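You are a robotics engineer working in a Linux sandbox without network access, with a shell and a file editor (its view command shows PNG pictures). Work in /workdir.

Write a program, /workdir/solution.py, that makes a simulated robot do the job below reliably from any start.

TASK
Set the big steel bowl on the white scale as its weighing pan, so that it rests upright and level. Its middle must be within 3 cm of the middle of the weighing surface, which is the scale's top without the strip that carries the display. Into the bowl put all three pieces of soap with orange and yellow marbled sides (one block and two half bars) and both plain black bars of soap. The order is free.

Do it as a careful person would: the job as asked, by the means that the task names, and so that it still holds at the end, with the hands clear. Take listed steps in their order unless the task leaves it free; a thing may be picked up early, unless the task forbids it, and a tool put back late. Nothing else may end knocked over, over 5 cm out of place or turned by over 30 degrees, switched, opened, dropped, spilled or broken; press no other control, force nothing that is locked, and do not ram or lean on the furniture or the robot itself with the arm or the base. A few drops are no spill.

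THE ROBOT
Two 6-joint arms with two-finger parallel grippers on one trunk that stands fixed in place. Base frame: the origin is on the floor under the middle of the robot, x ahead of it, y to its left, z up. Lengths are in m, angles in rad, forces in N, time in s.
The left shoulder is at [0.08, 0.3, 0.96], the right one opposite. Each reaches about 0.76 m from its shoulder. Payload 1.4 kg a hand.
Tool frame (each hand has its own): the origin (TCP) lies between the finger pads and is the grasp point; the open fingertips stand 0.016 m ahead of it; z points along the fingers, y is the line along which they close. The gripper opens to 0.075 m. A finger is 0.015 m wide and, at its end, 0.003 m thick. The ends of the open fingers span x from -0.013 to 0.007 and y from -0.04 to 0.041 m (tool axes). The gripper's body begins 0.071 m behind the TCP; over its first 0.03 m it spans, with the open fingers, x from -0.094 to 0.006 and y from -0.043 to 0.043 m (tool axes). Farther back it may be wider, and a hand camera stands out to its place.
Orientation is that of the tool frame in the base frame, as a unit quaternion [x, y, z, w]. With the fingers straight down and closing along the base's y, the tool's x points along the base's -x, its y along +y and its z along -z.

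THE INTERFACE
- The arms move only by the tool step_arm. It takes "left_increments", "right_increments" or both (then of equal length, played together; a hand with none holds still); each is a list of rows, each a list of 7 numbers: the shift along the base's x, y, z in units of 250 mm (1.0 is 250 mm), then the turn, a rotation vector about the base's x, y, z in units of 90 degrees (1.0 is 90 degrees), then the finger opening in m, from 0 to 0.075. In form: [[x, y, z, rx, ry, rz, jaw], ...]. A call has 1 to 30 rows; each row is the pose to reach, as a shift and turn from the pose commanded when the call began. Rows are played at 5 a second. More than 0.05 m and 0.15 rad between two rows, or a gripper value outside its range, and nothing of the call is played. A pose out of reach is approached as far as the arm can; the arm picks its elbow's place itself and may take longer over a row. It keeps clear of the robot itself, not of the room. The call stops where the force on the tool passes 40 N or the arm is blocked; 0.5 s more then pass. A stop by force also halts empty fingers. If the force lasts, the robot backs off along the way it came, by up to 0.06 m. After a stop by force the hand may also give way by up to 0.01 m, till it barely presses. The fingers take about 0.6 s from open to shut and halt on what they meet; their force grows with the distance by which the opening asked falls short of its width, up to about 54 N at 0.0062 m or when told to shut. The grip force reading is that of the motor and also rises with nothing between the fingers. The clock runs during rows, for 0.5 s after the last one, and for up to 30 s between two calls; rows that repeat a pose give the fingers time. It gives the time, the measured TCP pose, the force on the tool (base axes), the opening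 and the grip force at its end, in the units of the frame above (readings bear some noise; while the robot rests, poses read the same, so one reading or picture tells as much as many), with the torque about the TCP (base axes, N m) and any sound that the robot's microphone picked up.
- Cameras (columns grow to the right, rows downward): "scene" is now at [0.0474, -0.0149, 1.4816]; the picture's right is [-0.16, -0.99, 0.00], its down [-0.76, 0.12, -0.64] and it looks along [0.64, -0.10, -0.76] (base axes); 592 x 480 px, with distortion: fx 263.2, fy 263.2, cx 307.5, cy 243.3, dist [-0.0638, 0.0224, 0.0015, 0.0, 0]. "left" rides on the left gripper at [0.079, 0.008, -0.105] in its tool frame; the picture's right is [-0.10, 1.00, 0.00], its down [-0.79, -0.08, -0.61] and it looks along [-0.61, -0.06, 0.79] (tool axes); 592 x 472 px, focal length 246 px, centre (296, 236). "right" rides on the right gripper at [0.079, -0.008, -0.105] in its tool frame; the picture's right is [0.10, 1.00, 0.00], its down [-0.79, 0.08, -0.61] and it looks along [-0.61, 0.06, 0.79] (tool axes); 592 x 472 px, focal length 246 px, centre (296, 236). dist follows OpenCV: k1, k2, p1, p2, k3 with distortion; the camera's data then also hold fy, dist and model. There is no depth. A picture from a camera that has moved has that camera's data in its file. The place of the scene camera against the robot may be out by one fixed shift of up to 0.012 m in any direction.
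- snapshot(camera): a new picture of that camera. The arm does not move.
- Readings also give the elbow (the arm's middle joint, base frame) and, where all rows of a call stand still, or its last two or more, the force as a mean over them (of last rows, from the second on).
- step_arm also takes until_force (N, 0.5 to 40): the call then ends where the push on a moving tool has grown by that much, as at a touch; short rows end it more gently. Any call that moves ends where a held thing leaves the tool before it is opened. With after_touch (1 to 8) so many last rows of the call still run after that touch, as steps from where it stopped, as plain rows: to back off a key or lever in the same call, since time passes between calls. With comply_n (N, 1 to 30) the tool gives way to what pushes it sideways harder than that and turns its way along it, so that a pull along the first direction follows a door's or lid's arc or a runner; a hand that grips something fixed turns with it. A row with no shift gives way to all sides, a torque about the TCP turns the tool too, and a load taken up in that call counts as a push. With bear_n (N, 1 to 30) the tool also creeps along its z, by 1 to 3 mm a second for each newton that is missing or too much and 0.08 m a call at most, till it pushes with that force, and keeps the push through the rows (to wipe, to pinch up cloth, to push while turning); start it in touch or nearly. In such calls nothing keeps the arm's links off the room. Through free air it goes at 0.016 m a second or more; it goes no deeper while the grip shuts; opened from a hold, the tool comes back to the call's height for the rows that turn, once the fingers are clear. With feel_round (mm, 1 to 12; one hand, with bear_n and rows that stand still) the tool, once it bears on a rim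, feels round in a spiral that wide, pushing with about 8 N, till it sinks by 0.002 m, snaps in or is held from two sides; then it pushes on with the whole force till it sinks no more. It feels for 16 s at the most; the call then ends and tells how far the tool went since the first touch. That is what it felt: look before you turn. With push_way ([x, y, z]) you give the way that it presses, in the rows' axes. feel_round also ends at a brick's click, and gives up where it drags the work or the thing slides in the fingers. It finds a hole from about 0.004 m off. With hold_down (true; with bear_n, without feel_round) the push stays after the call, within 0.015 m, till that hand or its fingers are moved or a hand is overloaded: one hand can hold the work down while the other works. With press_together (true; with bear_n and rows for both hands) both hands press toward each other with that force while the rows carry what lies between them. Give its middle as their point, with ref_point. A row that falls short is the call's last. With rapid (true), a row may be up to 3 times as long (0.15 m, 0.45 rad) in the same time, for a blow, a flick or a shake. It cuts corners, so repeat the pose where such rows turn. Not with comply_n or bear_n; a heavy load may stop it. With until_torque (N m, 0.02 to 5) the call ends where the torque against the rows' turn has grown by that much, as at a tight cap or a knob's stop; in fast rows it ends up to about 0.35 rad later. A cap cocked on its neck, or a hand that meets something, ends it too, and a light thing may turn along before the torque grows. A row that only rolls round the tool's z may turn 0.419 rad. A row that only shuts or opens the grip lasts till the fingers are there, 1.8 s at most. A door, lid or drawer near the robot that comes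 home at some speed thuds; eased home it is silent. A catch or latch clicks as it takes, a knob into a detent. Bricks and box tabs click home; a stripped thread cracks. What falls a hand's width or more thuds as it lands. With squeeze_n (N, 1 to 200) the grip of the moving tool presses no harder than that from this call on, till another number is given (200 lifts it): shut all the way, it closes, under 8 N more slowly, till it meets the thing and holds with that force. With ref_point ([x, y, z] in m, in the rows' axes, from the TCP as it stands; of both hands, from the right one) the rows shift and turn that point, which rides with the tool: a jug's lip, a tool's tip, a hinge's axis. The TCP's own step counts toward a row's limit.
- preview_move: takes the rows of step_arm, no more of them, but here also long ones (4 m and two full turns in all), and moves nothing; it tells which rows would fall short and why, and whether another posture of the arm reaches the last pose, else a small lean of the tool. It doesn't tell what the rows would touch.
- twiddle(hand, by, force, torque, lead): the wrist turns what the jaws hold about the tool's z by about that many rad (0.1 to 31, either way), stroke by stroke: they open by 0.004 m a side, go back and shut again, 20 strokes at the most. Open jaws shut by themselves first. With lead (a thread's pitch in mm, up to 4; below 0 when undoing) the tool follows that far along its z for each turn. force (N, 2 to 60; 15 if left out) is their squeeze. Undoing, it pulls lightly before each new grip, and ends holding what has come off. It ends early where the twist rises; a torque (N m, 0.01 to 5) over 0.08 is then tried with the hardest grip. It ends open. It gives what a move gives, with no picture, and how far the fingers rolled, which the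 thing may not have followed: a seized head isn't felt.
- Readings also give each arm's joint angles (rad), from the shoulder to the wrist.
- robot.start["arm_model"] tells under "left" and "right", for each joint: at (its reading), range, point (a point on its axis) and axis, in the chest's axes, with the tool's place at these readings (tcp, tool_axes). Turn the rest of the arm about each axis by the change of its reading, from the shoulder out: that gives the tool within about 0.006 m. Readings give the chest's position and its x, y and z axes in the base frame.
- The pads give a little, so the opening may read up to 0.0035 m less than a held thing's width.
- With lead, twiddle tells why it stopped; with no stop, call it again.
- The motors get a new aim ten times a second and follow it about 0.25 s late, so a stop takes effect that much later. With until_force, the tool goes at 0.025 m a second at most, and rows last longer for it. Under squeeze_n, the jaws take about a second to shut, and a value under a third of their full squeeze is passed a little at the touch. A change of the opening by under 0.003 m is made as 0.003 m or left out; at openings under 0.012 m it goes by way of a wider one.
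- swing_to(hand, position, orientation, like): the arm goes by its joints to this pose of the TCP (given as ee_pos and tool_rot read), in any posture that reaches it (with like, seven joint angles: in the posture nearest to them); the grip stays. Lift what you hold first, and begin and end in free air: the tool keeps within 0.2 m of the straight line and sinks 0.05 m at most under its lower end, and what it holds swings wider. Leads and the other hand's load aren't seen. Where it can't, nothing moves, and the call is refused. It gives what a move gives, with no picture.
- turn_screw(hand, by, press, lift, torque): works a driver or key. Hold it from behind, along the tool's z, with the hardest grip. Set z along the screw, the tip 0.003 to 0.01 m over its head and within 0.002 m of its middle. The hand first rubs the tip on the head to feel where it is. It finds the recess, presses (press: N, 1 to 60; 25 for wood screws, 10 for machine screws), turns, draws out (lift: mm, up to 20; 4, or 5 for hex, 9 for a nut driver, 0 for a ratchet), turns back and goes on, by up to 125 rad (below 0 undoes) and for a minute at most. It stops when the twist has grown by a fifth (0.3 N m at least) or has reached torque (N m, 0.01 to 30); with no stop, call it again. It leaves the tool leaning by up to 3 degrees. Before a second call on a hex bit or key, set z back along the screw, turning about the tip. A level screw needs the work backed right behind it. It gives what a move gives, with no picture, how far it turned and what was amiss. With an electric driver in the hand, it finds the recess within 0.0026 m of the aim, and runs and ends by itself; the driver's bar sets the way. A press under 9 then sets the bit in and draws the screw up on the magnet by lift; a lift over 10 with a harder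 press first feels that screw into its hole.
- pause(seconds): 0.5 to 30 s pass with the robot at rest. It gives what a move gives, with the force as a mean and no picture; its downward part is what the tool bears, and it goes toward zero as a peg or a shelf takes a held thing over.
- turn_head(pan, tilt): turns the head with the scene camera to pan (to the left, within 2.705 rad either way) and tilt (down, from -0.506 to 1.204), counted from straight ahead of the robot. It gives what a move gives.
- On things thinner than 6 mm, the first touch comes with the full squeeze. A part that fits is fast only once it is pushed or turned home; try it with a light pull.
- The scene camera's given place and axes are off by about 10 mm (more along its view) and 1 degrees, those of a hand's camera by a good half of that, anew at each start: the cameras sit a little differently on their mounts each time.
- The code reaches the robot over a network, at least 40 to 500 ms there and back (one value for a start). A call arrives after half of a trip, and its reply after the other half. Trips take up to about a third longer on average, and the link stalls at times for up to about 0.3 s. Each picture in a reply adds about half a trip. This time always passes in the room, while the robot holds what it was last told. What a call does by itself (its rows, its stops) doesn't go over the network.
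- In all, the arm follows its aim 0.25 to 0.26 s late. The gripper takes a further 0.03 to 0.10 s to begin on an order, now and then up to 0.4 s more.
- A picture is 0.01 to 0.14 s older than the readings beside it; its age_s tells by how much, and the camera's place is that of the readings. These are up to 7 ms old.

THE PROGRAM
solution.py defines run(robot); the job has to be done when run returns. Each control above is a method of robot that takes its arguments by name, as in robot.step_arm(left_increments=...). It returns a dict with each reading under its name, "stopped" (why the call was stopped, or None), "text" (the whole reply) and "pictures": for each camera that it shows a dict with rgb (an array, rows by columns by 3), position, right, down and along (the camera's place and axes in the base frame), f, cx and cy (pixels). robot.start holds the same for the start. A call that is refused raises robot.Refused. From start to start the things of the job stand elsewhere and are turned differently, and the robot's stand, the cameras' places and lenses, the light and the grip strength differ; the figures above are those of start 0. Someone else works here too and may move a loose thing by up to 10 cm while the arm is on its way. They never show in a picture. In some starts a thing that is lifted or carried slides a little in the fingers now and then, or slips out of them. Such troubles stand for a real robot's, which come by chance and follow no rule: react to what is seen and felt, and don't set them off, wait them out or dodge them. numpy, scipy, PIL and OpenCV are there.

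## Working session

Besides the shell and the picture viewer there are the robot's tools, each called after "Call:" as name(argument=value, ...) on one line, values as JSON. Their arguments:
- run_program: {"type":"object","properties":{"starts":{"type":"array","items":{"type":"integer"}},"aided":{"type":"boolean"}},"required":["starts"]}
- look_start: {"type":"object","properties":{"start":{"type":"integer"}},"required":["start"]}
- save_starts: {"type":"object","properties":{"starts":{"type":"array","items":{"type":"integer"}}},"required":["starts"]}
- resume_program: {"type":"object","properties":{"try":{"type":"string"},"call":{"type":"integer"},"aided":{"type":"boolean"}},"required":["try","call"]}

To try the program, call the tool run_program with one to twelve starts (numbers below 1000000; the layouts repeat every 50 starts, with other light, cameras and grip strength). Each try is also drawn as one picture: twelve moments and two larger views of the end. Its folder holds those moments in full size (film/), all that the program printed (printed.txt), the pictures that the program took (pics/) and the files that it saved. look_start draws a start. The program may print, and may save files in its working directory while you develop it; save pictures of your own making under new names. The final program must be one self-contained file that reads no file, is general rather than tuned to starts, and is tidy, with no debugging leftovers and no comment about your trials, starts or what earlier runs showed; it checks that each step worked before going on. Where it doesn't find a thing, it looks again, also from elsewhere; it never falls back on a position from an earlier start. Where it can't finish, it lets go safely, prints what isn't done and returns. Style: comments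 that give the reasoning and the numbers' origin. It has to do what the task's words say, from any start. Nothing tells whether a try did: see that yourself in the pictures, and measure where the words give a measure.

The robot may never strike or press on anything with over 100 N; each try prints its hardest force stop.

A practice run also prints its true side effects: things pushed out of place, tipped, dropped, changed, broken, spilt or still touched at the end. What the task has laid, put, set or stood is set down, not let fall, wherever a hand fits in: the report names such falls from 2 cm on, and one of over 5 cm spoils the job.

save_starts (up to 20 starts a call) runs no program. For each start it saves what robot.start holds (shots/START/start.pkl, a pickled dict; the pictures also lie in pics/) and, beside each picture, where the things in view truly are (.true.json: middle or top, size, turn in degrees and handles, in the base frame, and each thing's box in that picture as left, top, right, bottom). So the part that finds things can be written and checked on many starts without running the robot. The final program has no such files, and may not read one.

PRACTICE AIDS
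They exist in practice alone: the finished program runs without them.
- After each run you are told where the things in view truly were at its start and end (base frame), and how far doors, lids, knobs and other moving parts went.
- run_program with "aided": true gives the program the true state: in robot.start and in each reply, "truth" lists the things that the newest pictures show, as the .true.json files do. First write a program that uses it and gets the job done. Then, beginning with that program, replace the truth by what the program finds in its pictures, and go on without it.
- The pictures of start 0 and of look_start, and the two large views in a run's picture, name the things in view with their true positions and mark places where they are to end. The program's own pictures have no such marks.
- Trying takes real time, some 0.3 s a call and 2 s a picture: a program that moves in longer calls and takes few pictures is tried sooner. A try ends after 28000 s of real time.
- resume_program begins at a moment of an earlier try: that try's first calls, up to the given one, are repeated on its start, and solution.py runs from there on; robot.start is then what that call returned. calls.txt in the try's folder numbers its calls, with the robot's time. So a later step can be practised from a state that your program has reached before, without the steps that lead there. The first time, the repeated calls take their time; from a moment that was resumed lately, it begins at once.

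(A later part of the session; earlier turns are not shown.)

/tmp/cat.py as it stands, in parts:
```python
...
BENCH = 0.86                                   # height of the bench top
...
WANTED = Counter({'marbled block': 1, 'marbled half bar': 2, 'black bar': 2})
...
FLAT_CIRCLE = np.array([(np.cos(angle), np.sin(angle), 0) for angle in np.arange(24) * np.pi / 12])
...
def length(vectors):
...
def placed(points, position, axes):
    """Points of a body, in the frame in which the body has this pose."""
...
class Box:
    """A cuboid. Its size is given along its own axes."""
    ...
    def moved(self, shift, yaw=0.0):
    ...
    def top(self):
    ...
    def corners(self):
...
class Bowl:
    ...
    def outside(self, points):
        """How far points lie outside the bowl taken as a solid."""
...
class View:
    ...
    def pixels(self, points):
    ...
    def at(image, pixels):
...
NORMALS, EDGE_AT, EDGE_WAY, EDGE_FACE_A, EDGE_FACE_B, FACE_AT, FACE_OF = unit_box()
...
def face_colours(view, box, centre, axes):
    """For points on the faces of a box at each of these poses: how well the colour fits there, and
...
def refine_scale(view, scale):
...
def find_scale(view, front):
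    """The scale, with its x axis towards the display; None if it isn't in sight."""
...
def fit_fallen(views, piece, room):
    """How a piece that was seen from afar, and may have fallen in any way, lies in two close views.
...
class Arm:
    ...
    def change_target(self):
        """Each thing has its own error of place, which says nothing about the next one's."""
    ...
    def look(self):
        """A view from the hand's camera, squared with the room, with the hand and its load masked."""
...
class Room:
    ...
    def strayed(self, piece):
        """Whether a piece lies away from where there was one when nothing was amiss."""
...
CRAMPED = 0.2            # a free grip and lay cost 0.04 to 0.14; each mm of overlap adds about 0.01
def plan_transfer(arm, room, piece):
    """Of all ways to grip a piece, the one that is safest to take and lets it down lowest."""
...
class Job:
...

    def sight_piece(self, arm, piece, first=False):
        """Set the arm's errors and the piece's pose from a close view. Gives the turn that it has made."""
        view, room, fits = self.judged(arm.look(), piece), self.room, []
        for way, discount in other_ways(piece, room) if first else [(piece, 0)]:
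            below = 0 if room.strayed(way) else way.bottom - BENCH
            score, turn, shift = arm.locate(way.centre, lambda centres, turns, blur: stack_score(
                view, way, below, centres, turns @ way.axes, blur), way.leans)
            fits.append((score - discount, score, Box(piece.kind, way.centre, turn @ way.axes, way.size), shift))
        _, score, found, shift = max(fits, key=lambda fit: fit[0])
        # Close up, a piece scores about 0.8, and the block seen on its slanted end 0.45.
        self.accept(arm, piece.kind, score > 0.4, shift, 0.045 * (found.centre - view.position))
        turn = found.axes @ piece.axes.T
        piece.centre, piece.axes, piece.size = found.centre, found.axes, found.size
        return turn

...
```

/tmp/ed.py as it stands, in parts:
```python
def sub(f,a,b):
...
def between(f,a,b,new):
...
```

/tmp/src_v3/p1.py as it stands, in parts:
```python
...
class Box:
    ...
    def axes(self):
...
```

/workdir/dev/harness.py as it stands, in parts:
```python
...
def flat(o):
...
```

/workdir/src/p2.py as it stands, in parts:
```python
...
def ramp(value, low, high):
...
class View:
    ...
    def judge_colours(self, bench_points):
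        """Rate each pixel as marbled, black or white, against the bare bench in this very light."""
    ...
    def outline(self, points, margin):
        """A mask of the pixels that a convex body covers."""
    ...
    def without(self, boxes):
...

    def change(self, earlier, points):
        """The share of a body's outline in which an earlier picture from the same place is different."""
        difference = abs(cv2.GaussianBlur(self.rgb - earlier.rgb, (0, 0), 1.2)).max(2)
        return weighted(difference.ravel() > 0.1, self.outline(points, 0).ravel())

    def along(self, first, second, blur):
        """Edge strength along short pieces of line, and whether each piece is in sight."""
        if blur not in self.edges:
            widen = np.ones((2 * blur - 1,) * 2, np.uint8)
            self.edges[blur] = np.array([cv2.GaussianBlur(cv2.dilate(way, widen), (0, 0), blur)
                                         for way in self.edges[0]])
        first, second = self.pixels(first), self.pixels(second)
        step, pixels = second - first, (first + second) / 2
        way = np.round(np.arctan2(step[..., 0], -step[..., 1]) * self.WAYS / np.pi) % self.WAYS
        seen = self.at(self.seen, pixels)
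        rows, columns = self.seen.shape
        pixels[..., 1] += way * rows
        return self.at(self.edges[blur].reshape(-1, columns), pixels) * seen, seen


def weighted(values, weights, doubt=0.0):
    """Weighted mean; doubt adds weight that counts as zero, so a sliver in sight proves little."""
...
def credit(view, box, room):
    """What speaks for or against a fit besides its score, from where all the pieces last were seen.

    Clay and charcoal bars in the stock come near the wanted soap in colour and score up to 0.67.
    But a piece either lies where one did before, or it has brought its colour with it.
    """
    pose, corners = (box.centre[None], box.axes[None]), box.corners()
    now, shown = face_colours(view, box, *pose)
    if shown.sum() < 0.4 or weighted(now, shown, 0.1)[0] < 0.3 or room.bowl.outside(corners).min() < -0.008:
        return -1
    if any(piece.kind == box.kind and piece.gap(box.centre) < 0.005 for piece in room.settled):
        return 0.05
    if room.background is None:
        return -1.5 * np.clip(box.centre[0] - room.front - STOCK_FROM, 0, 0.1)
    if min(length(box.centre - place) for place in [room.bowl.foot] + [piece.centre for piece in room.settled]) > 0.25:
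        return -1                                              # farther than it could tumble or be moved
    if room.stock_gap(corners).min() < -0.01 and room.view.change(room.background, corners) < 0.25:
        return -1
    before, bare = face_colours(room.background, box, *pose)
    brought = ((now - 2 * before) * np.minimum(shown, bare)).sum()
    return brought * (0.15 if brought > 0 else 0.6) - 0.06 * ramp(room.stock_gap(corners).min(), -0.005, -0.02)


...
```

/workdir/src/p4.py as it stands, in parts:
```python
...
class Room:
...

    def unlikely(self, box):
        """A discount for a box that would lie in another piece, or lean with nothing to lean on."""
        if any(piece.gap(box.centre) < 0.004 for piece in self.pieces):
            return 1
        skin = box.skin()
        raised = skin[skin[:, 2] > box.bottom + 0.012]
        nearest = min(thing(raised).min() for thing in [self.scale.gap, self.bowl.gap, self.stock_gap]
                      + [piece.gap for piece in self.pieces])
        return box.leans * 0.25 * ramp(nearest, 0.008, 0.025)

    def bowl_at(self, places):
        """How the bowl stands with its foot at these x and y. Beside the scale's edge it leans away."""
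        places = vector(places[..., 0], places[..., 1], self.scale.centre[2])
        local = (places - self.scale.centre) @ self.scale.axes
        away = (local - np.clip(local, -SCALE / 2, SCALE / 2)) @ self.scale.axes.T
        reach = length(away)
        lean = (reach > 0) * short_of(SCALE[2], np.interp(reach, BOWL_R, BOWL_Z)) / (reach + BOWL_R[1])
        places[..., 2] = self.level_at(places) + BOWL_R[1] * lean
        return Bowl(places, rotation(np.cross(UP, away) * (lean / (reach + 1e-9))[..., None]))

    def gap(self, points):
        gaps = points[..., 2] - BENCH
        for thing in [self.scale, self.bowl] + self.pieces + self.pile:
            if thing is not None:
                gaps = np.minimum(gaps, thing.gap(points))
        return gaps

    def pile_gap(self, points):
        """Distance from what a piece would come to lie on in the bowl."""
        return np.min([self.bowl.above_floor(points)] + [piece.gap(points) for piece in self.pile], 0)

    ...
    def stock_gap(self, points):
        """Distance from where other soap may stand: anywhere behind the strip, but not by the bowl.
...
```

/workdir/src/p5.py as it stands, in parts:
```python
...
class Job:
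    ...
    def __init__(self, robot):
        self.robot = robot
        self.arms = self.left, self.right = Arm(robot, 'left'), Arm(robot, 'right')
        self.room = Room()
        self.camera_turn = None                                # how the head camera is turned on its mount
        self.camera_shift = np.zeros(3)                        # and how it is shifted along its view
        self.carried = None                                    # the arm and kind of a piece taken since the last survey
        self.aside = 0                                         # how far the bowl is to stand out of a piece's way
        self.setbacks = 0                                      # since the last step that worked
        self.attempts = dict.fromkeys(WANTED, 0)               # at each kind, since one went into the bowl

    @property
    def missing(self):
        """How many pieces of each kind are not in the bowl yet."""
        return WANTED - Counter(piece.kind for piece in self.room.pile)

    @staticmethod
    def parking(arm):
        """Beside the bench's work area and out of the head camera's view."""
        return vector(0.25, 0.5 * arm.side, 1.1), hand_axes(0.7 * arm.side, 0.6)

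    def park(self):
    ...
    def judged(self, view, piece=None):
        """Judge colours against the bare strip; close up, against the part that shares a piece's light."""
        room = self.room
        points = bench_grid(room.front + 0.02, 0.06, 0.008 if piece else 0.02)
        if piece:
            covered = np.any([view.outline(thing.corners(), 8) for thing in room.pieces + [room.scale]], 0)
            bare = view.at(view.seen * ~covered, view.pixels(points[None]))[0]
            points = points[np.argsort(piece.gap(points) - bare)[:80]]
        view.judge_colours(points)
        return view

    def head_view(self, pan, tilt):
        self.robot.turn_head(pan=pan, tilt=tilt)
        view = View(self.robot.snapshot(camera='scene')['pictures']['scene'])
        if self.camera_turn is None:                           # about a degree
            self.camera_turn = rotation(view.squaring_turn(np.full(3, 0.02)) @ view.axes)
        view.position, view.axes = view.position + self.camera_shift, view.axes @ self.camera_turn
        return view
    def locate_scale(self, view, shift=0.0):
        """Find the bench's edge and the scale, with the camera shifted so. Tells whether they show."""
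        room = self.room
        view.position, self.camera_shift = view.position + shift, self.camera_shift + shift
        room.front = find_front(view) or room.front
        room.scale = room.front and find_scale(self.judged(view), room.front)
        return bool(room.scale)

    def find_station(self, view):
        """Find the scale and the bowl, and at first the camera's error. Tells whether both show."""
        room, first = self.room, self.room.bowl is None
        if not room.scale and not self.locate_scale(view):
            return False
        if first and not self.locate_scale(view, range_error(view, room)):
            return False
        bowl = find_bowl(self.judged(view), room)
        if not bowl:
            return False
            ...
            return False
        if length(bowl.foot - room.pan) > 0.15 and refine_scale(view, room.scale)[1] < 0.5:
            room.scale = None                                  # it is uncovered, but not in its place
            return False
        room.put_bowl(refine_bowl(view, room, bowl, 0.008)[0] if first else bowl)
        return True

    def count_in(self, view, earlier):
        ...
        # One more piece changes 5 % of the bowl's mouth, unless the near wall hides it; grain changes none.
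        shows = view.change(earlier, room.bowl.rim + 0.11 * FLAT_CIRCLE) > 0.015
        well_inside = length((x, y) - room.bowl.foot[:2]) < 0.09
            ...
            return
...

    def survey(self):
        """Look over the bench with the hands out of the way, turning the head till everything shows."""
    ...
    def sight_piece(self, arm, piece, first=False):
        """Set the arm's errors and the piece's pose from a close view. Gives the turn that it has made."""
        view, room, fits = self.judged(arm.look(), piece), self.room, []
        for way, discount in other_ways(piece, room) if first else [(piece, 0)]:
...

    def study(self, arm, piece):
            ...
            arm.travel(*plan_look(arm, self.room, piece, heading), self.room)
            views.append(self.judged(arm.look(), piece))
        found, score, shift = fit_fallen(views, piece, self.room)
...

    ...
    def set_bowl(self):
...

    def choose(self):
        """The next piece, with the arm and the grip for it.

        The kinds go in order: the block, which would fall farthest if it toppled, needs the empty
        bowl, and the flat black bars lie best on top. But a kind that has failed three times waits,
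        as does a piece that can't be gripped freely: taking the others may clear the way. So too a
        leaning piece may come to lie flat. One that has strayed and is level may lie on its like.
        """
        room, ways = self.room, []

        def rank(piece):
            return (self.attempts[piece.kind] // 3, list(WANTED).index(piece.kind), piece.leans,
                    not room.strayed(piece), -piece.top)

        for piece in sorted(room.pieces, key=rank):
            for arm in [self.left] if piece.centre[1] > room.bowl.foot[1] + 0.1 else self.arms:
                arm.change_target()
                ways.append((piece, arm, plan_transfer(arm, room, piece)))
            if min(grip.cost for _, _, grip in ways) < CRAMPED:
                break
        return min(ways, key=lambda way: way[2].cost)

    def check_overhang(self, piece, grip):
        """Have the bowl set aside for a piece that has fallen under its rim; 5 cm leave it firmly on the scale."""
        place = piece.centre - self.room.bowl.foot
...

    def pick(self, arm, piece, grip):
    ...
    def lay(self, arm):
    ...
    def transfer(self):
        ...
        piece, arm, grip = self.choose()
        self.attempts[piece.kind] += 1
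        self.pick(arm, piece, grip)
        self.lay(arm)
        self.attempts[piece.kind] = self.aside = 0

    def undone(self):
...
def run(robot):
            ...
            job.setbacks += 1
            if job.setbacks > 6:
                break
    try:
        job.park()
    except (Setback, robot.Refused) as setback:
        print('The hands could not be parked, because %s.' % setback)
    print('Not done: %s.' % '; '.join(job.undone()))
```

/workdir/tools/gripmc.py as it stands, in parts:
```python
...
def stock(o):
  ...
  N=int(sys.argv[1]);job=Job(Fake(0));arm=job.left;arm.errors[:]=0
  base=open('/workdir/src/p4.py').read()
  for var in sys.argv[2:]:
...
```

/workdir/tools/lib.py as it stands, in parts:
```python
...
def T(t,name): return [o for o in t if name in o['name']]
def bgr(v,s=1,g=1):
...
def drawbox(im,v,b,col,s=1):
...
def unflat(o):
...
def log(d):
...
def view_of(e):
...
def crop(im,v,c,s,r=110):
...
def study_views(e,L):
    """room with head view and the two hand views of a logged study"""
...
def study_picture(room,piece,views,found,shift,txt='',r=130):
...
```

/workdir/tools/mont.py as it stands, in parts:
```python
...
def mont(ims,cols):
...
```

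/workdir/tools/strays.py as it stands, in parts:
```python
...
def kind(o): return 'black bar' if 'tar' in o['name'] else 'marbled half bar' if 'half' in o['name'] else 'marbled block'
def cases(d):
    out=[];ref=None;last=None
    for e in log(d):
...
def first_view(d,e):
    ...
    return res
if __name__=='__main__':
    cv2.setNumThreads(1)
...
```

```bash
cd /workdir; python - <<'EOF'
exec(open('/tmp/ed.py').read())
between('src/p2.py','    def change(self, earlier, points):','    def along(self','''    def change(self, earlier, points):
        """The shares of a body's outline that an earlier view from the same place shows as different, and as alike."""
        differs = abs(cv2.GaussianBlur(self.rgb - earlier.rgb, (0, 0), 1.2)).max(2) > 0.1
        return weighted((earlier.seen * [differs, ~differs]).reshape(2, -1), self.outline(points, 0).ravel())

''')
sub('src/p2.py','''    if shown.sum() < 0.4 or weighted(now, shown, 0.1)[0] < 0.3 or room.bowl.outside(corners).min() < -0.008:
        return -1
''','''    if shown.sum() < 0.4 or weighted(now, shown, 0.1)[0] < 0.3 or not room.has_room_for(box):
        return -1
''')
sub('src/p2.py','''    if room.stock_gap(corners).min() < -0.01 and room.view.change(room.background, corners) < 0.25:
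        return -1
''','''    # Among the stock there has to be a change, and not only where a piece stood before and hid the stock.
    different, alike = room.view.change(room.background, corners)
    if different < (0.08 + 0.3 * alike if room.stock_gap(corners).min() < -0.01 else 0.15 * alike - 0.05):
        return -1
''')
sub('src/p5.py','room.bowl.rim + 0.11 * FLAT_CIRCLE) > 0.015','room.bowl.rim + 0.11 * FLAT_CIRCLE)[0] > 0.015')
between('src/p4.py','    def unlikely(self, box):','    def bowl_at(self','''    def has_room_for(self, box):
        """Whether a box would be clear of the bowl, and not fall off the bench."""
        return box.centre[0] > self.front + 0.007 and self.bowl.outside(box.corners()).min() > -0.008

    def unlikely(self, box):
        """A discount for a box that would reach into another piece, or lean with nothing to lean on."""
        skin = box.skin()
        overlap = max([0] + [(piece.gap(skin) < -0.003).mean() for piece in self.pieces])
        raised = skin[skin[:, 2] > box.bottom + 0.012]
        nearest = min(gap(raised).min() for gap in (self.gap_to_things, self.stock_gap))
        return 1.5 * overlap + box.leans * 0.25 * ramp(nearest, 0.008, 0.025) + (not self.has_room_for(box))

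''')
between('src/p4.py','    def gap(self, points):\n        gaps = points[..., 2] - BENCH','    def pile_gap','''    def gap_to_things(self, points):
        things = [self.scale, self.bowl] + self.pieces + self.pile
        return functools.reduce(np.minimum, (thing.gap(points) for thing in things))

    def gap(self, points):
        return np.minimum(points[..., 2] - BENCH, self.gap_to_things(points))

''')
sub('src/p5.py','''        view.judge_colours(points)
        return view
''','''        view.judge_colours(points)
        return view

    def look_at(self, arm, piece):
        """A close view of a piece, with the other pieces masked where they are in front of it."""
        view = self.judged(arm.look(), piece)
        return view.without([other for other in self.room.pieces if other.top > piece.centre[2]
                             and other.gap(view.position) < piece.gap(view.position)])
''')
sub('src/p5.py','view, room, fits = self.judged(arm.look(), piece), self.room, []','view, room, fits = self.look_at(arm, piece), self.room, []')
sub('src/p5.py','views.append(self.judged(arm.look(), piece))','views.append(self.look_at(arm, piece))')
EOF
grep -n "thing is not None\|room.scale = None\|room.bowl is None" src/*.py
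```

```text
src/p5.py:34:            if self.room.bowl is None:                         # the hands begin low before the bench, and rise first
src/p5.py:82:        room, first = self.room, self.room.bowl is None
src/p5.py:93:            room.scale = None                                  # it is uncovered, but not in its place
```

```bash
cd /workdir; cat /tmp/strays_before.txt | head; ps aux | grep strays | head -3; python - <<'EOF'
import glob,re
n=0
for d in sorted(glob.glob('/workdir/runs/0[23]*')):
    try:t=open(d+'/debug.txt').read()
    except: continue
    k=set(re.findall(r"kit (\[[-\d,]+\])",t));n+=1
    if len(k)>1:print(d,k)
    b=re.findall(r"steb\[(-?\d+),(-?\d+),92\d\]",t)
    if len(b)>1 and max(abs(int(b[0][0])-int(x[0]))+abs(int(b[0][1])-int(x[1])) for x in b)>10:print('bowl',d[-12:],b[:3])
print(n)
EOF
```

```text
bowl /020_start19 [('590', '-260'), ('639', '-219')]
bowl /020_start22 [('593', '-378'), ('680', '-386')]
bowl /021_start29 [('576', '-436'), ('633', '-475')]
bowl /022_start31 [('514', '-378'), ('610', '-386')]
bowl /022_start32 [('590', '-321'), ('610', '-418')]
bowl /023_start26 [('640', '-260'), ('630', '-177')]
bowl /024_start37 [('599', '-350'), ('656', '-393')]
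bowl /029_start65 [('615', '-386'), ('649', '-448')]
bowl /031_start74 [('619', '-312'), ('622', '-411')]
bowl /031_start77 [('590', '-310'), ('596', '-394')]
bowl /031_start78 [('592', '-334'), ('614', '-236')]
bowl /032_start87 [('599', '-350'), ('627', '-394')]
bowl 035_start106 [('575', '-256'), ('624', '-334')]
87
```

```bash
cd /workdir; python - <<'EOF'
exec(open('/tmp/ed.py').read())
sub('src/p5.py','''        room.scale = room.front and find_scale(self.judged(view), room.front)
        return bool(room.scale)
''','''        scale = room.front and find_scale(self.judged(view), room.front)
        room.scale = scale or room.scale
        return bool(scale)
''')
sub('src/p5.py','''        if length(bowl.foot - room.pan) > 0.15 and refine_scale(view, room.scale)[1] < 0.5:
            room.scale = None                                  # it is uncovered, but not in its place
            return False
''','''        uncovered = length(bowl.foot - room.pan) > 0.15
        if uncovered and refine_scale(view, room.scale)[1] < 0.5 and not self.locate_scale(view):
            return False
''')
sub('src/p5.py','''        self.attempts = dict.fromkeys(WANTED, 0)               # at each kind, since one went into the bowl
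''','''        self.failures = []                                     # pieces that were reached for in vain
''')
between('src/p5.py','    def choose(self):','    def check_overhang','''    def choose(self):
        """The next piece, with the arm and the grip for it.

        The kinds go in order: the block, which would fall farthest if it toppled, needs the empty
        bowl, and the flat black bars lie best on top. But a piece that can't be gripped freely
        waits, as does one that has failed twice or thrice: taking the others may clear the way. So too
        a leaning piece may come to lie flat. One that has strayed and is level may lie on its like.
        """
        room, ways = self.room, []

        def rank(piece):
            return list(WANTED).index(piece.kind), piece.leans, not room.strayed(piece), -piece.top

        for piece in sorted(room.pieces, key=rank):
            failures = sum(length(piece.centre - failed) < 0.02 for failed in self.failures)
            for arm in [self.left] if piece.centre[1] > room.bowl.foot[1] + 0.1 else self.arms:
                arm.change_target()
                grip = plan_transfer(arm, room, piece)
                ways.append((grip.cost + 0.02 * failures ** 2, piece, arm, grip))
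            if min(way[0] for way in ways) < CRAMPED:
                break
        return min(ways, key=lambda way: way[0])[1:]

''')
sub('src/p5.py','''        self.attempts[piece.kind] += 1
        self.pick(arm, piece, grip)
        self.lay(arm)
        self.attempts[piece.kind] = self.aside = 0
''','''        self.failures.append(piece.centre)
        self.pick(arm, piece, grip)
        self.lay(arm)
        self.failures, self.aside = [], 0
''')
sub('src/p5.py','''        self.failures = []                                     # pieces that were reached for in vain''','''        self.failures = []                                     # where it has reached in vain since the last lay''')
sub('src/p5.py','''        self.setbacks = 0
        return False

''','''        self.setbacks = 0
        return False

    def give_up(self):
        """Leave the bowl in its place, if it was set aside, and the hands clear."""
        if self.aside:
            self.aside = 0
            self.survey()
            self.set_bowl()
        self.park()

''')
sub('src/p5.py','''        job.park()
    except (Setback, robot.Refused) as setback:
        print('The hands could not be parked, because %s.' % setback)''','''        job.give_up()
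    except (Setback, robot.Refused) as setback:
        print('It could not even clear up, because %s.' % setback)''')
EOF
./mk.sh
```

```text
1894 solution.py
```

```bash
cd /workdir; sed -i 's/if job.setbacks > 6:/if job.setbacks > 7:/' src/p5.py; cat /tmp/bash_jobs.1000/8cb7f21062fc/stdout; ps aux | grep strays.py | cut -c1-90 | head -3
```

```text
(no output)
```

```bash
cd /workdir; cat > tools/restudy.py <<'EOF'
# usage: restudy.py RUNGLOB [cond]: refits logged two-view studies
exec(open('/workdir/tools/lib.py').read())
cv2.setNumThreads(1);ims=[]
for d in sorted(glob.glob('/workdir/runs/'+sys.argv[1])):
    L=log(d);off=None
    for e in L:
        if e['what']=='survey' and e['truth'] and T(e['truth'],'pan') and 'label' not in e:off=(e['room'].pan-T(e['truth'],'pan')[0]['top'])*[1,1,0]
        if e['what']=='study' and eval(sys.argv[2] if len(sys.argv)>2 else '1',dict(e,n=int(d.split('start')[1]))):
            room,piece,views=study_views(e,L)
            views=[v.without([o for o in room.pieces if o.top>piece.centre[2] and o.gap(v.position)<piece.gap(v.position)]) for v in views]
            f,s,sh=fit_fallen(views,piece,room)
            t=min(T(e['truth'],'marbled')+T(e['truth'],'tar soap'),key=lambda o:length(o['centre']+off-f.centre))
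            err=(f.centre-off-t['centre'])*1000
            print(d[-3:],e['call'],f.kind[-8:],'%.2f was %.2f'%(s,e['score']),'err',np.round(err).astype(int),'size',np.round(f.size*1000).astype(int),'tilt %.0f'%np.degrees(np.arccos(min(1,f.axes[2,2]))),'true',t['name'][-8:],t['tilt'],'BAD' if length(err)>12 else '',flush=True)
            if length(err)>12:ims.append(study_picture(room,piece,views,f,sh,'%s %d %.2f %s'%(d[-3:],e['call'],s,f.kind)))
if ims:cv2.imwrite('/workdir/view/a.png',mont(ims[:10],2))
EOF
python tools/restudy.py "036_*" "not(n==109 and call>440) and not (n==110 and call>300)"; cat /tmp/bash_jobs.1000/8cb7f21062fc/stdout
```

```text
107 117 half bar 0.71 was 0.58 err [ 1 -1 -1] size [89 22 37] tilt 0 true half bar 0 
107 168 half bar 0.67 was 0.67 err [ 1 -1  0] size [89 37 22] tilt 0 true half bar 90 
107 192 half bar 0.65 was 0.65 err [ 1 -2  0] size [89 37 22] tilt 0 true half bar 90 
107 308 lack bar 0.93 was 0.93 err [ 4  0 -1] size [88 58 27] tilt 0 true soap bar 1 
108 162 half bar 0.88 was 0.88 err [ 1  0 -1] size [89 22 37] tilt 0 true half bar 0 
108 238 lack bar 0.82 was 0.81 err [3 0 0] size [88 58 27] tilt 83 true soap bar 83 
108 261 lack bar 0.92 was 0.91 err [3 0 0] size [88 27 58] tilt 87 true soap bar 93 
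108 327 lack bar 0.93 was 0.93 err [ 3 -1 -1] size [88 58 27] tilt 0 true soap bar 2 
109 92 half bar 0.69 was 0.69 err [ 2  1 -1] size [89 22 37] tilt 0 true half bar 0 
109 140 ed block 0.56 was 0.51 err [-4  6 -5] size [88 42 35] tilt 0 true soap bar 90 
109 165 ed block 0.50 was 0.50 err [ 1  0 -1] size [88 35 42] tilt 0 true soap bar 90 
109 221 half bar 0.75 was 0.75 err [ 3  2 -1] size [89 22 37] tilt 0 true half bar 0 
109 246 half bar 0.88 was 0.88 err [ 3  3 -1] size [89 22 37] tilt 0 true half bar 0 
109 277 lack bar 0.73 was 0.73 err [-6  0  0] size [88 58 27] tilt 0 true soap bar 0 
109 367 lack bar 0.94 was 0.94 err [ 9 -2 -1] size [88 58 27] tilt 0 true soap bar 1 
109 431 half bar 0.75 was 0.75 err [ 15 396 -70] size [89 37 22] tilt 38 true soap bar 45 BAD
110 187 half bar 0.47 was 0.54 err [-17  -2   7] size [89 22 37] tilt 0 true half bar 90 BAD
110 199 half bar 0.57 was 0.57 err [1 3 0] size [89 37 22] tilt 0 true half bar 90 
110 279 lack bar 0.68 was 0.65 err [ 3 -8  0] size [88 58 27] tilt 0 true soap bar 0 
110 295 lack bar 0.70 was 0.67 err [ 3 -8  0] size [88 58 27] tilt 0 true soap bar 0 
0
UnboundLocalError: cannot access local variable 'off' where it is not associated with a value
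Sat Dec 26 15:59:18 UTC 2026
```

```bash
cd /workdir; sed -i 's/    out=\[\];ref=None;last=None/    out=[];ref=None;last=None;off=np.zeros(3)/' tools/strays.py; cat > tools/changes.py <<'EOF'
src_=open('/workdir/tools/strays.py').read().split("if __name__")[0];exec(src_)
cv2.setNumThreads(1)
for d in [d for g in sys.argv[1:] for d in sorted(glob.glob('/workdir/runs/'+g))]:
    try:
        if 'slipped' not in open(d+'/debug.txt').read():continue
        C=cases(d)
    except Exception as x:continue
    seen=set()
    for ref,e,th,stray,miss in C:
        if length(np.subtract(e['pic']['along'],ref['pic']['along']))>.02:e=dict(e,**first_view(d,e))
        v0=view_of(ref).without(ref['room'].pieces);v=view_of(e);r=e['room']
        for f in r.pieces:
            if any(p.kind==f.kind and p.gap(f.centre)<.005 for p in ref['room'].pieces):continue
            err=min([length(f.centre-x[1]) for x in th if x[0][:3]==f.kind[:3]],default=9)
            a,b=v.change(v0,f.corners());sg=r.stock_gap(f.corners()).min()
            rej=a<(0.08+0.3*b if sg<-.01 else .15*b-.05) or not r.has_room_for(f)
            key=(f.kind,tuple(np.round(f.centre*100)))
            if key in seen:continue
            seen.add(key)
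            if rej or err>.03 or a<.3:print(d[-11:],e['call'],f.kind[-8:],np.round((f.centre-r.pan*[1,1,0])*1000).astype(int),'err %d diff %.2f alike %.2f stock %d'%(min(999,err*1000),a,b,sg*1000),'REJ' if rej else '',flush=True)
EOF
timeout 550 python tools/changes.py "019_*" "02[0-9]_*" "03[0-2]_*" "03[56]_*"
```

```text
019_start10 240 ed block [-10 461 878] err 999 diff 0.28 alike 0.13 stock -54 
021_start26 170 half bar [-40 206 871] err 46 diff 0.80 alike 0.03 stock 21 
022_start31 96 ed block [-17 458 906] err 174 diff 0.00 alike 0.93 stock -44 REJ
024_start26 93 ed block [-37 304 881] err 2 diff 0.02 alike 0.03 stock 0 
024_start26 395 half bar [ 10 200 899] err 999 diff 0.11 alike 0.46 stock -6 
024_start37 73 ed block [-64 441 878] err 4 diff 0.26 alike 0.03 stock 17 
024_start37 146 half bar [-17 297 879] err 31 diff 0.17 alike 0.10 stock -34 
024_start37 206 half bar [-47 272 871] err 5 diff 0.12 alike 0.11 stock 14 
024_start37 333 lack bar [-13  80 874] err 33 diff 0.62 alike 0.12 stock 24 
024_start37 393 lack bar [-83  92 919] err 51 diff 0.51 alike 0.05 stock 84 
024_start37 436 half bar [-45 277 871] err 7 diff 0.09 alike 0.11 stock 10 
024_start38 171 half bar [-70 224 899] err 36 diff 0.61 alike 0.32 stock 15 
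024_start38 278 lack bar [-80 805 912] err 608 diff 0.79 alike 0.02 stock 18 
029_start66 540 lack bar [ 41 138 874] err 13 diff 0.30 alike 0.10 stock -10 
31_start114 107 half bar [-34 242 878] err 38 diff 0.99 alike 0.01 stock -13 
35_start101 61 ed block [-24 457 906] err 172 diff 0.23 alike 0.16 stock -42 
35_start101 61 half bar [-22 274 871] err 19 diff 0.28 alike 0.12 stock -15 
35_start101 136 half bar [ -4 454 879] err 172 diff 0.49 alike 0.12 stock -36 
35_start101 454 ed block [ 22 437 903] err 185 diff 0.94 alike 0.05 stock -60 
35_start105 271 half bar [ 27 165 878] err 59 diff 0.35 alike 0.01 stock -26 
36_start109 362 half bar [-112   18  871] err 999 diff 0.16 alike 0.84 stock 114 REJ
36_start110 182 half bar [-115  232  878] err 36 diff 0.47 alike 0.43 stock 81 REJ
```

```bash
cd /workdir; cat > /tmp/t.py <<'EOF'
src_=open('/workdir/tools/strays.py').read().split("if __name__")[0];exec(src_)
ims=[]
for d,c in(('035_start101',61),('035_start101',136),('019_start10',240),('036_start110',182)):
    d='/workdir/runs/'+d
    for ref,e,th,stray,miss in cases(d):
        if e['call']!=c:continue
        if length(np.subtract(e['pic']['along'],ref['pic']['along']))>.02:e=dict(e,**first_view(d,e))
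        v0=view_of(ref).without(ref['room'].pieces);v=view_of(e);r=e['room']
        f=max(r.pieces,key=lambda p:p.centre[1])
        df=abs(cv2.GaussianBlur(v.rgb-v0.rgb,(0,0),1.2)).max(2)
        a=bgr(v0,6);b=bgr(v,6);m=cv2.resize(np.dstack([1-v0.seen,np.clip(df*3,0,1)*0,df>.1]).astype(np.float32)*255,None,fx=6,fy=6,interpolation=0).astype(np.uint8)
        for im in(b,m):drawbox(im,v,f,(0,255,0),6)
        ims+=[crop(im,v,f.centre,6,30) for im in(a,b,m)]
cv2.imwrite('/workdir/view/a.png',mont(ims,3))
EOF
python /tmp/t.py
```

```text
(no output)
```

View /workdir/view/a.png

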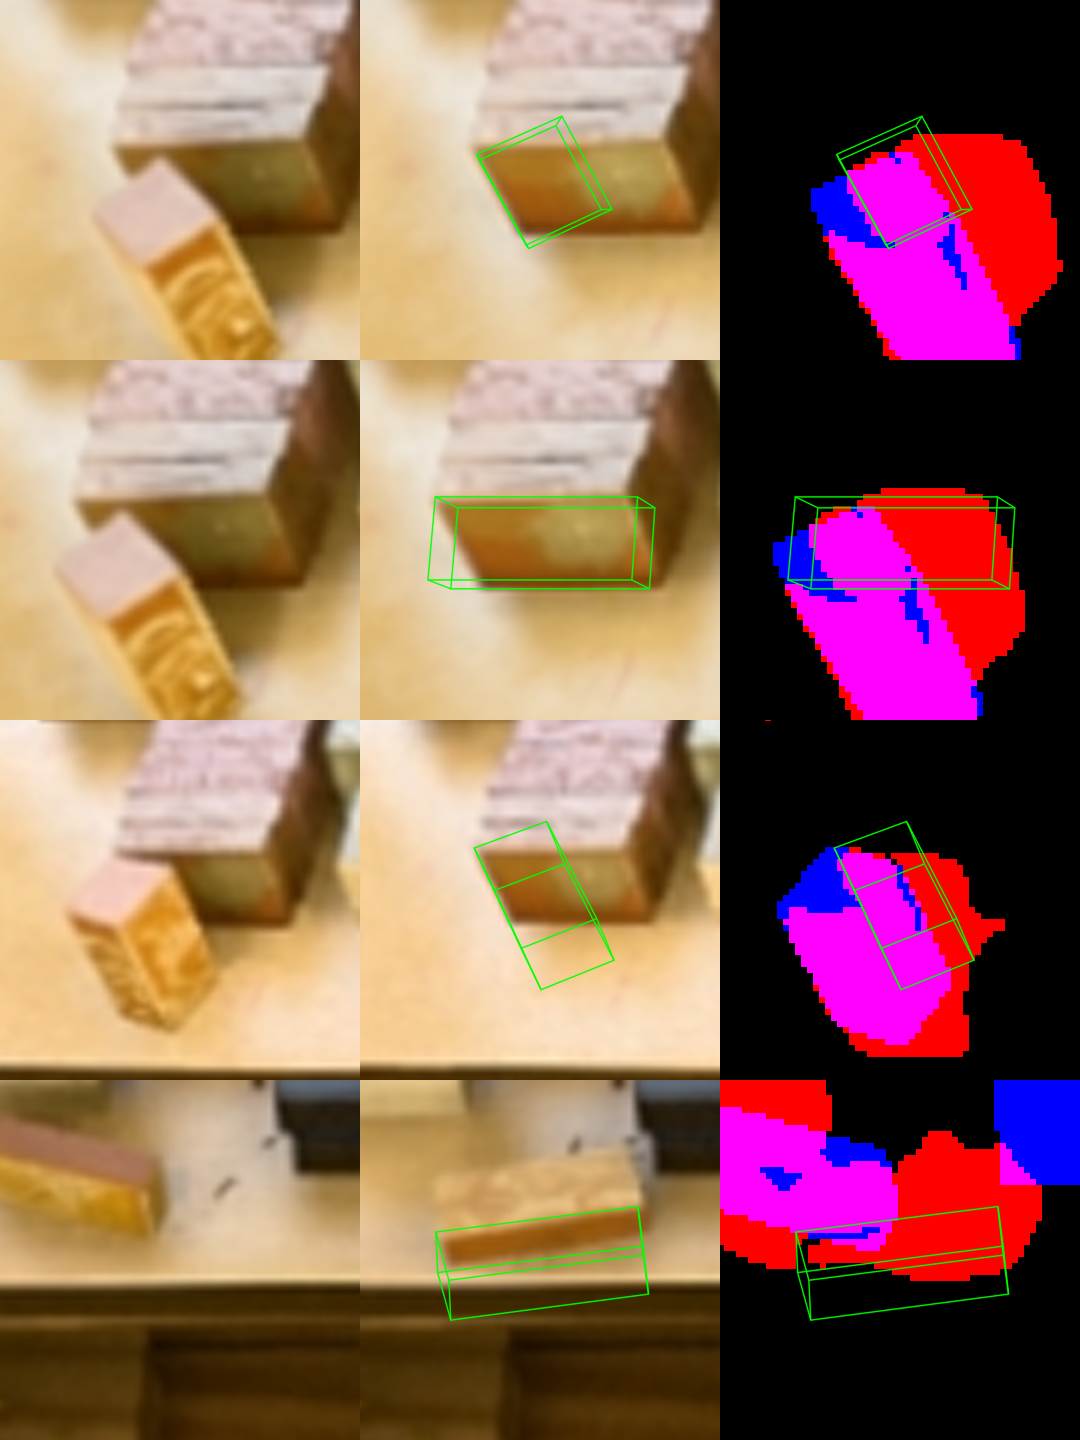

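```bash
cd /workdir; cat > tools/texture.py <<'EOF'
exec(open('/workdir/tools/lib.py').read())
cv2.setNumThreads(1)
G=np.array([(NORMALS[a]/2+s*NORMALS[(a+1)%3]+t*NORMALS[(a+2)%3]) for a in range(6) for s in np.linspace(-.35,.35,8) for t in np.linspace(-.35,.35,8)]);GF=np.repeat(range(6),64)
def stats(v,b):
    g=np.log(cv2.GaussianBlur(v.rgb,(0,0),1.0)+.03)
    out=[]
    eye=(v.position-b.centre)@b.axes;area=np.maximum(eye@NORMALS.T-np.tile(b.size,2)/2,0)/np.tile(b.size,2);area/=area.sum()
    px=v.pixels(placed(G*b.size,b.centre,b.axes)[None]);seen=v.at(v.seen,px)[0]>.5
    for ch,k in((1,11),(2,11)):
        u8=np.clip((g[...,ch]+3)*80,0,255).astype(np.uint8);hp=abs(g[...,ch]-(cv2.medianBlur(u8,k)+.5)/80+3)
        h=v.at(hp,px)[0]
        out.append(max([np.median(h[(GF==a)&seen]) for a in range(6) if area[a]>.2 and (seen&(GF==a)).sum()>25],default=0))
    return np.array(out)
P=[];N=[]
for d in [d for g in sys.argv[1:] for d in sorted(glob.glob('/workdir/runs/'+g))]:
    L=log(d);k=0
    for e in L:
        if e['what']=='study' and 'marb' in e['piece'].kind:
            f=unflat(e['found']).moved(e['shift']);S=[stats(view_of(dict(x,what='look')),f) for x in e['looks']]
        elif e['what']=='sight_piece' and 'marb' in e['piece'].kind and len(e['fits'])>1:
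            x=max(e['fits'],key=lambda f:f[1]);f=Box(e['piece'].kind,x[0]+x[3],*x[4]);S=[stats(view_of(e),f)]
        else:continue
        rel=f.centre-e['room'].pan;clay=rel[0]>-.03 and .40<rel[1]<.49 and not any(length(np.array(o['centre'])-f.centre)<.04 for o in T(e['truth'],'marbled'))
        (N if clay else P).append((np.max(S,0),d[-11:],e['call'],e['what'],f.kind[-8:]))
print('clay');[print(*x) for x in N]
print(len(P),np.percentile([p[0] for p in P],[0,5,25,50,90],axis=0).T);[print(*x) for x in sorted(P,key=lambda p:p[0][0])[:12]]
print('studies');[print(*x) for x in P if x[3]=='study']
EOF
timeout 550 python tools/texture.py "03[0-2]_*" "03[56]_*"
```

```text
clay
[0.029 0.045] 032_start89 330 sight_piece half bar
[0.013 0.025] 35_start101 64 sight_piece ed block
[0.009 0.029] 35_start101 81 sight_piece ed block
[0.01  0.031] 35_start101 186 sight_piece half bar
[0.01  0.024] 35_start101 221 sight_piece half bar
[0.011 0.036] 35_start101 381 sight_piece ed block
[0.014 0.046] 35_start101 406 sight_piece half bar
[0.014 0.045] 35_start101 425 sight_piece half bar
[0.01  0.032] 35_start101 457 sight_piece ed block
[0.014 0.034] 36_start109 431 study half bar
[0.017 0.034] 36_start109 458 study half bar
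[0.014 0.033] 36_start109 560 study half bar
[0.011 0.03 ] 36_start109 585 study half bar
[0.022 0.046] 36_start109 611 study half bar
[0.013 0.038] 36_start109 660 study half bar
[0.025 0.041] 36_start109 709 study half bar
104 [[0.005 0.006 0.014 0.019 0.037]
 [0.006 0.008 0.035 0.086 0.125]]
[0.005 0.006] 031_start78 72 sight_piece ed block
[0.006 0.008] 030_start52 44 sight_piece ed block
[0.006 0.008] 032_start81 81 sight_piece ed block
[0.006 0.008] 031_start79 67 sight_piece ed block
[0.006 0.008] 031_start77 86 sight_piece ed block
[0.006 0.008] 030_start67 50 sight_piece ed block
[0.007 0.009] 032_start86 89 sight_piece ed block
[0.007 0.007] 031_start80 63 sight_piece ed block
[0.007 0.008] 36_start108 47 sight_piece ed block
[0.007 0.008] 032_start85 69 sight_piece ed block
[0.008 0.009] 35_start102 44 sight_piece ed block
[0.008 0.009] 032_start87 74 sight_piece ed block
studies
[0.031 0.081] 36_start107 117 study half bar
[0.015 0.066] 36_start107 168 study half bar
[0.013 0.045] 36_start107 192 study half bar
[0.019 0.073] 36_start108 162 study half bar
[0.062 0.235] 36_start109 92 study half bar
[0.019 0.082] 36_start109 140 study ed block
[0.03  0.073] 36_start109 165 study ed block
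[0.021 0.092] 36_start109 221 study half bar
[0.024 0.094] 36_start109 246 study half bar
[0.024 0.093] 36_start110 187 study half bar
[0.015 0.067] 36_start110 199 study half bar
```

```bash
cd /workdir; cat > tools/texture2.py <<'EOF'
exec(open('/workdir/tools/lib.py').read())
import os
cv2.setNumThreads(1)
if not os.path.exists('/tmp/tex.pkl'):
    D=[]
    for d in [d for g in ('03[56]_*','034_*') for d in sorted(glob.glob('/workdir/runs/'+g))]:
        L=log(d)
        for e in L:
            if e['what']=='study' and 'marb' in e['piece'].kind:
                f=unflat(e['found']).moved(e['shift']);V=[dict(x,what='look') for x in e['looks']]
            elif e['what']=='sight_piece' and 'marb' in e['piece'].kind and len(e['fits'])>2:
                x=max(e['fits'],key=lambda f:f[1]);f=Box(e['piece'].kind,x[0]+x[3],*x[4]);V=[e]
            else:continue
            rel=f.centre-e['room'].pan;near=min([length(np.array(o['centre'])-f.centre) for o in T(e['truth'],'marbled')],default=9)
            clay=rel[0]>-.03 and .40<rel[1]<.49 and near>.04
            if clay or near<.035:D.append((clay,d[-3:],e['call'],vars(f),[{k:x[k] for k in('what','pic','position','axes','seen')} for x in V]))
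    pickle.dump(D,open('/tmp/tex.pkl','wb'))
D=pickle.load(open('/tmp/tex.pkl','rb'))
def maps(v):
    out={}
    for name,im in (('b',np.sqrt(v.rgb[...,2])),('g',np.sqrt(v.rgb[...,1])),('b-r',np.sqrt(v.rgb[...,2])-np.sqrt(v.rgb[...,0])+.9),('m',np.sqrt(v.rgb[...,1:].mean(2)))):
        for s,k in((1,11),(1.5,15)):
            u=np.clip(cv2.GaussianBlur(im,(0,0),s)*255,0,255).astype(np.uint8)
            out[name,s]=cv2.medianBlur(cv2.absdiff(u,cv2.medianBlur(u,k))*2,9)/2
    return out
R={}
for clay,n,c,f,V in D:
    b=Box(f['kind'],f['centre'],f['axes'],f['size']);S={}
    for x in V:
        v=view_of(x);v.colours={k:v.seen for k in('marbled','crust','swirled')};_,w=face_colours(v,b,b.centre[None],b.axes[None]);px=v.pixels(placed(FACE_AT*b.size,b.centre[None],b.axes[None]))
        for k,m in maps(v).items():S.setdefault(k,[]).append(weighted(np.minimum(v.at(m,px),8),w)[0])
    for k in S:R.setdefault(k,([],[]))[int(clay)].append(np.mean(S[k]))
for k,(p,n) in R.items():print(k,'true',np.sort(p).round(1)[:9],np.median(p).round(1),'clay',np.sort(n).round(1)[-7:])
EOF
python tools/texture2.py
```

```text
('b', 1) true [1.8 3.3 3.3 3.3 3.5 3.6 3.6 3.7 3.7] 3.7 clay [2.4 2.5 2.5 2.8 2.8 3.3 3.4]
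('b', 1.5) true [2.2 3.6 3.6 3.7 4.  4.  4.1 4.1 4.1] 4.2 clay [3.1 3.1 3.4 3.4 3.4 3.4 3.7]
('g', 1) true [1.1 1.2 1.6 1.6 1.6 1.7 1.7 1.8 1.8] 1.8 clay [1.7 1.8 1.8 1.8 1.8 1.8 1.9]
('g', 1.5) true [1.2 1.5 1.7 1.7 1.8 1.9 1.9 1.9 1.9] 2.0 clay [2.  2.2 2.4 2.6 2.7 2.8 3.2]
('b-r', 1) true [1.3 2.3 2.5 2.5 2.5 2.5 2.5 2.6 2.7] 2.7 clay [1.8 1.8 1.9 1.9 1.9 2.2 2.9]
('b-r', 1.5) true [1.6 2.7 2.8 2.9 3.1 3.1 3.2 3.2 3.3] 3.3 clay [2.4 2.4 2.6 2.6 2.8 3.1 3.3]
('m', 1) true [1.4 1.5 2.2 2.3 2.4 2.4 2.4 2.5 2.5] 2.5 clay [1.9 2.  2.  2.  2.1 2.1 2.3]
('m', 1.5) true [1.7 1.7 2.2 2.3 2.5 2.6 2.6 2.7 2.7] 2.8 clay [2.2 2.6 2.7 2.7 2.7 3.  3.4]
```

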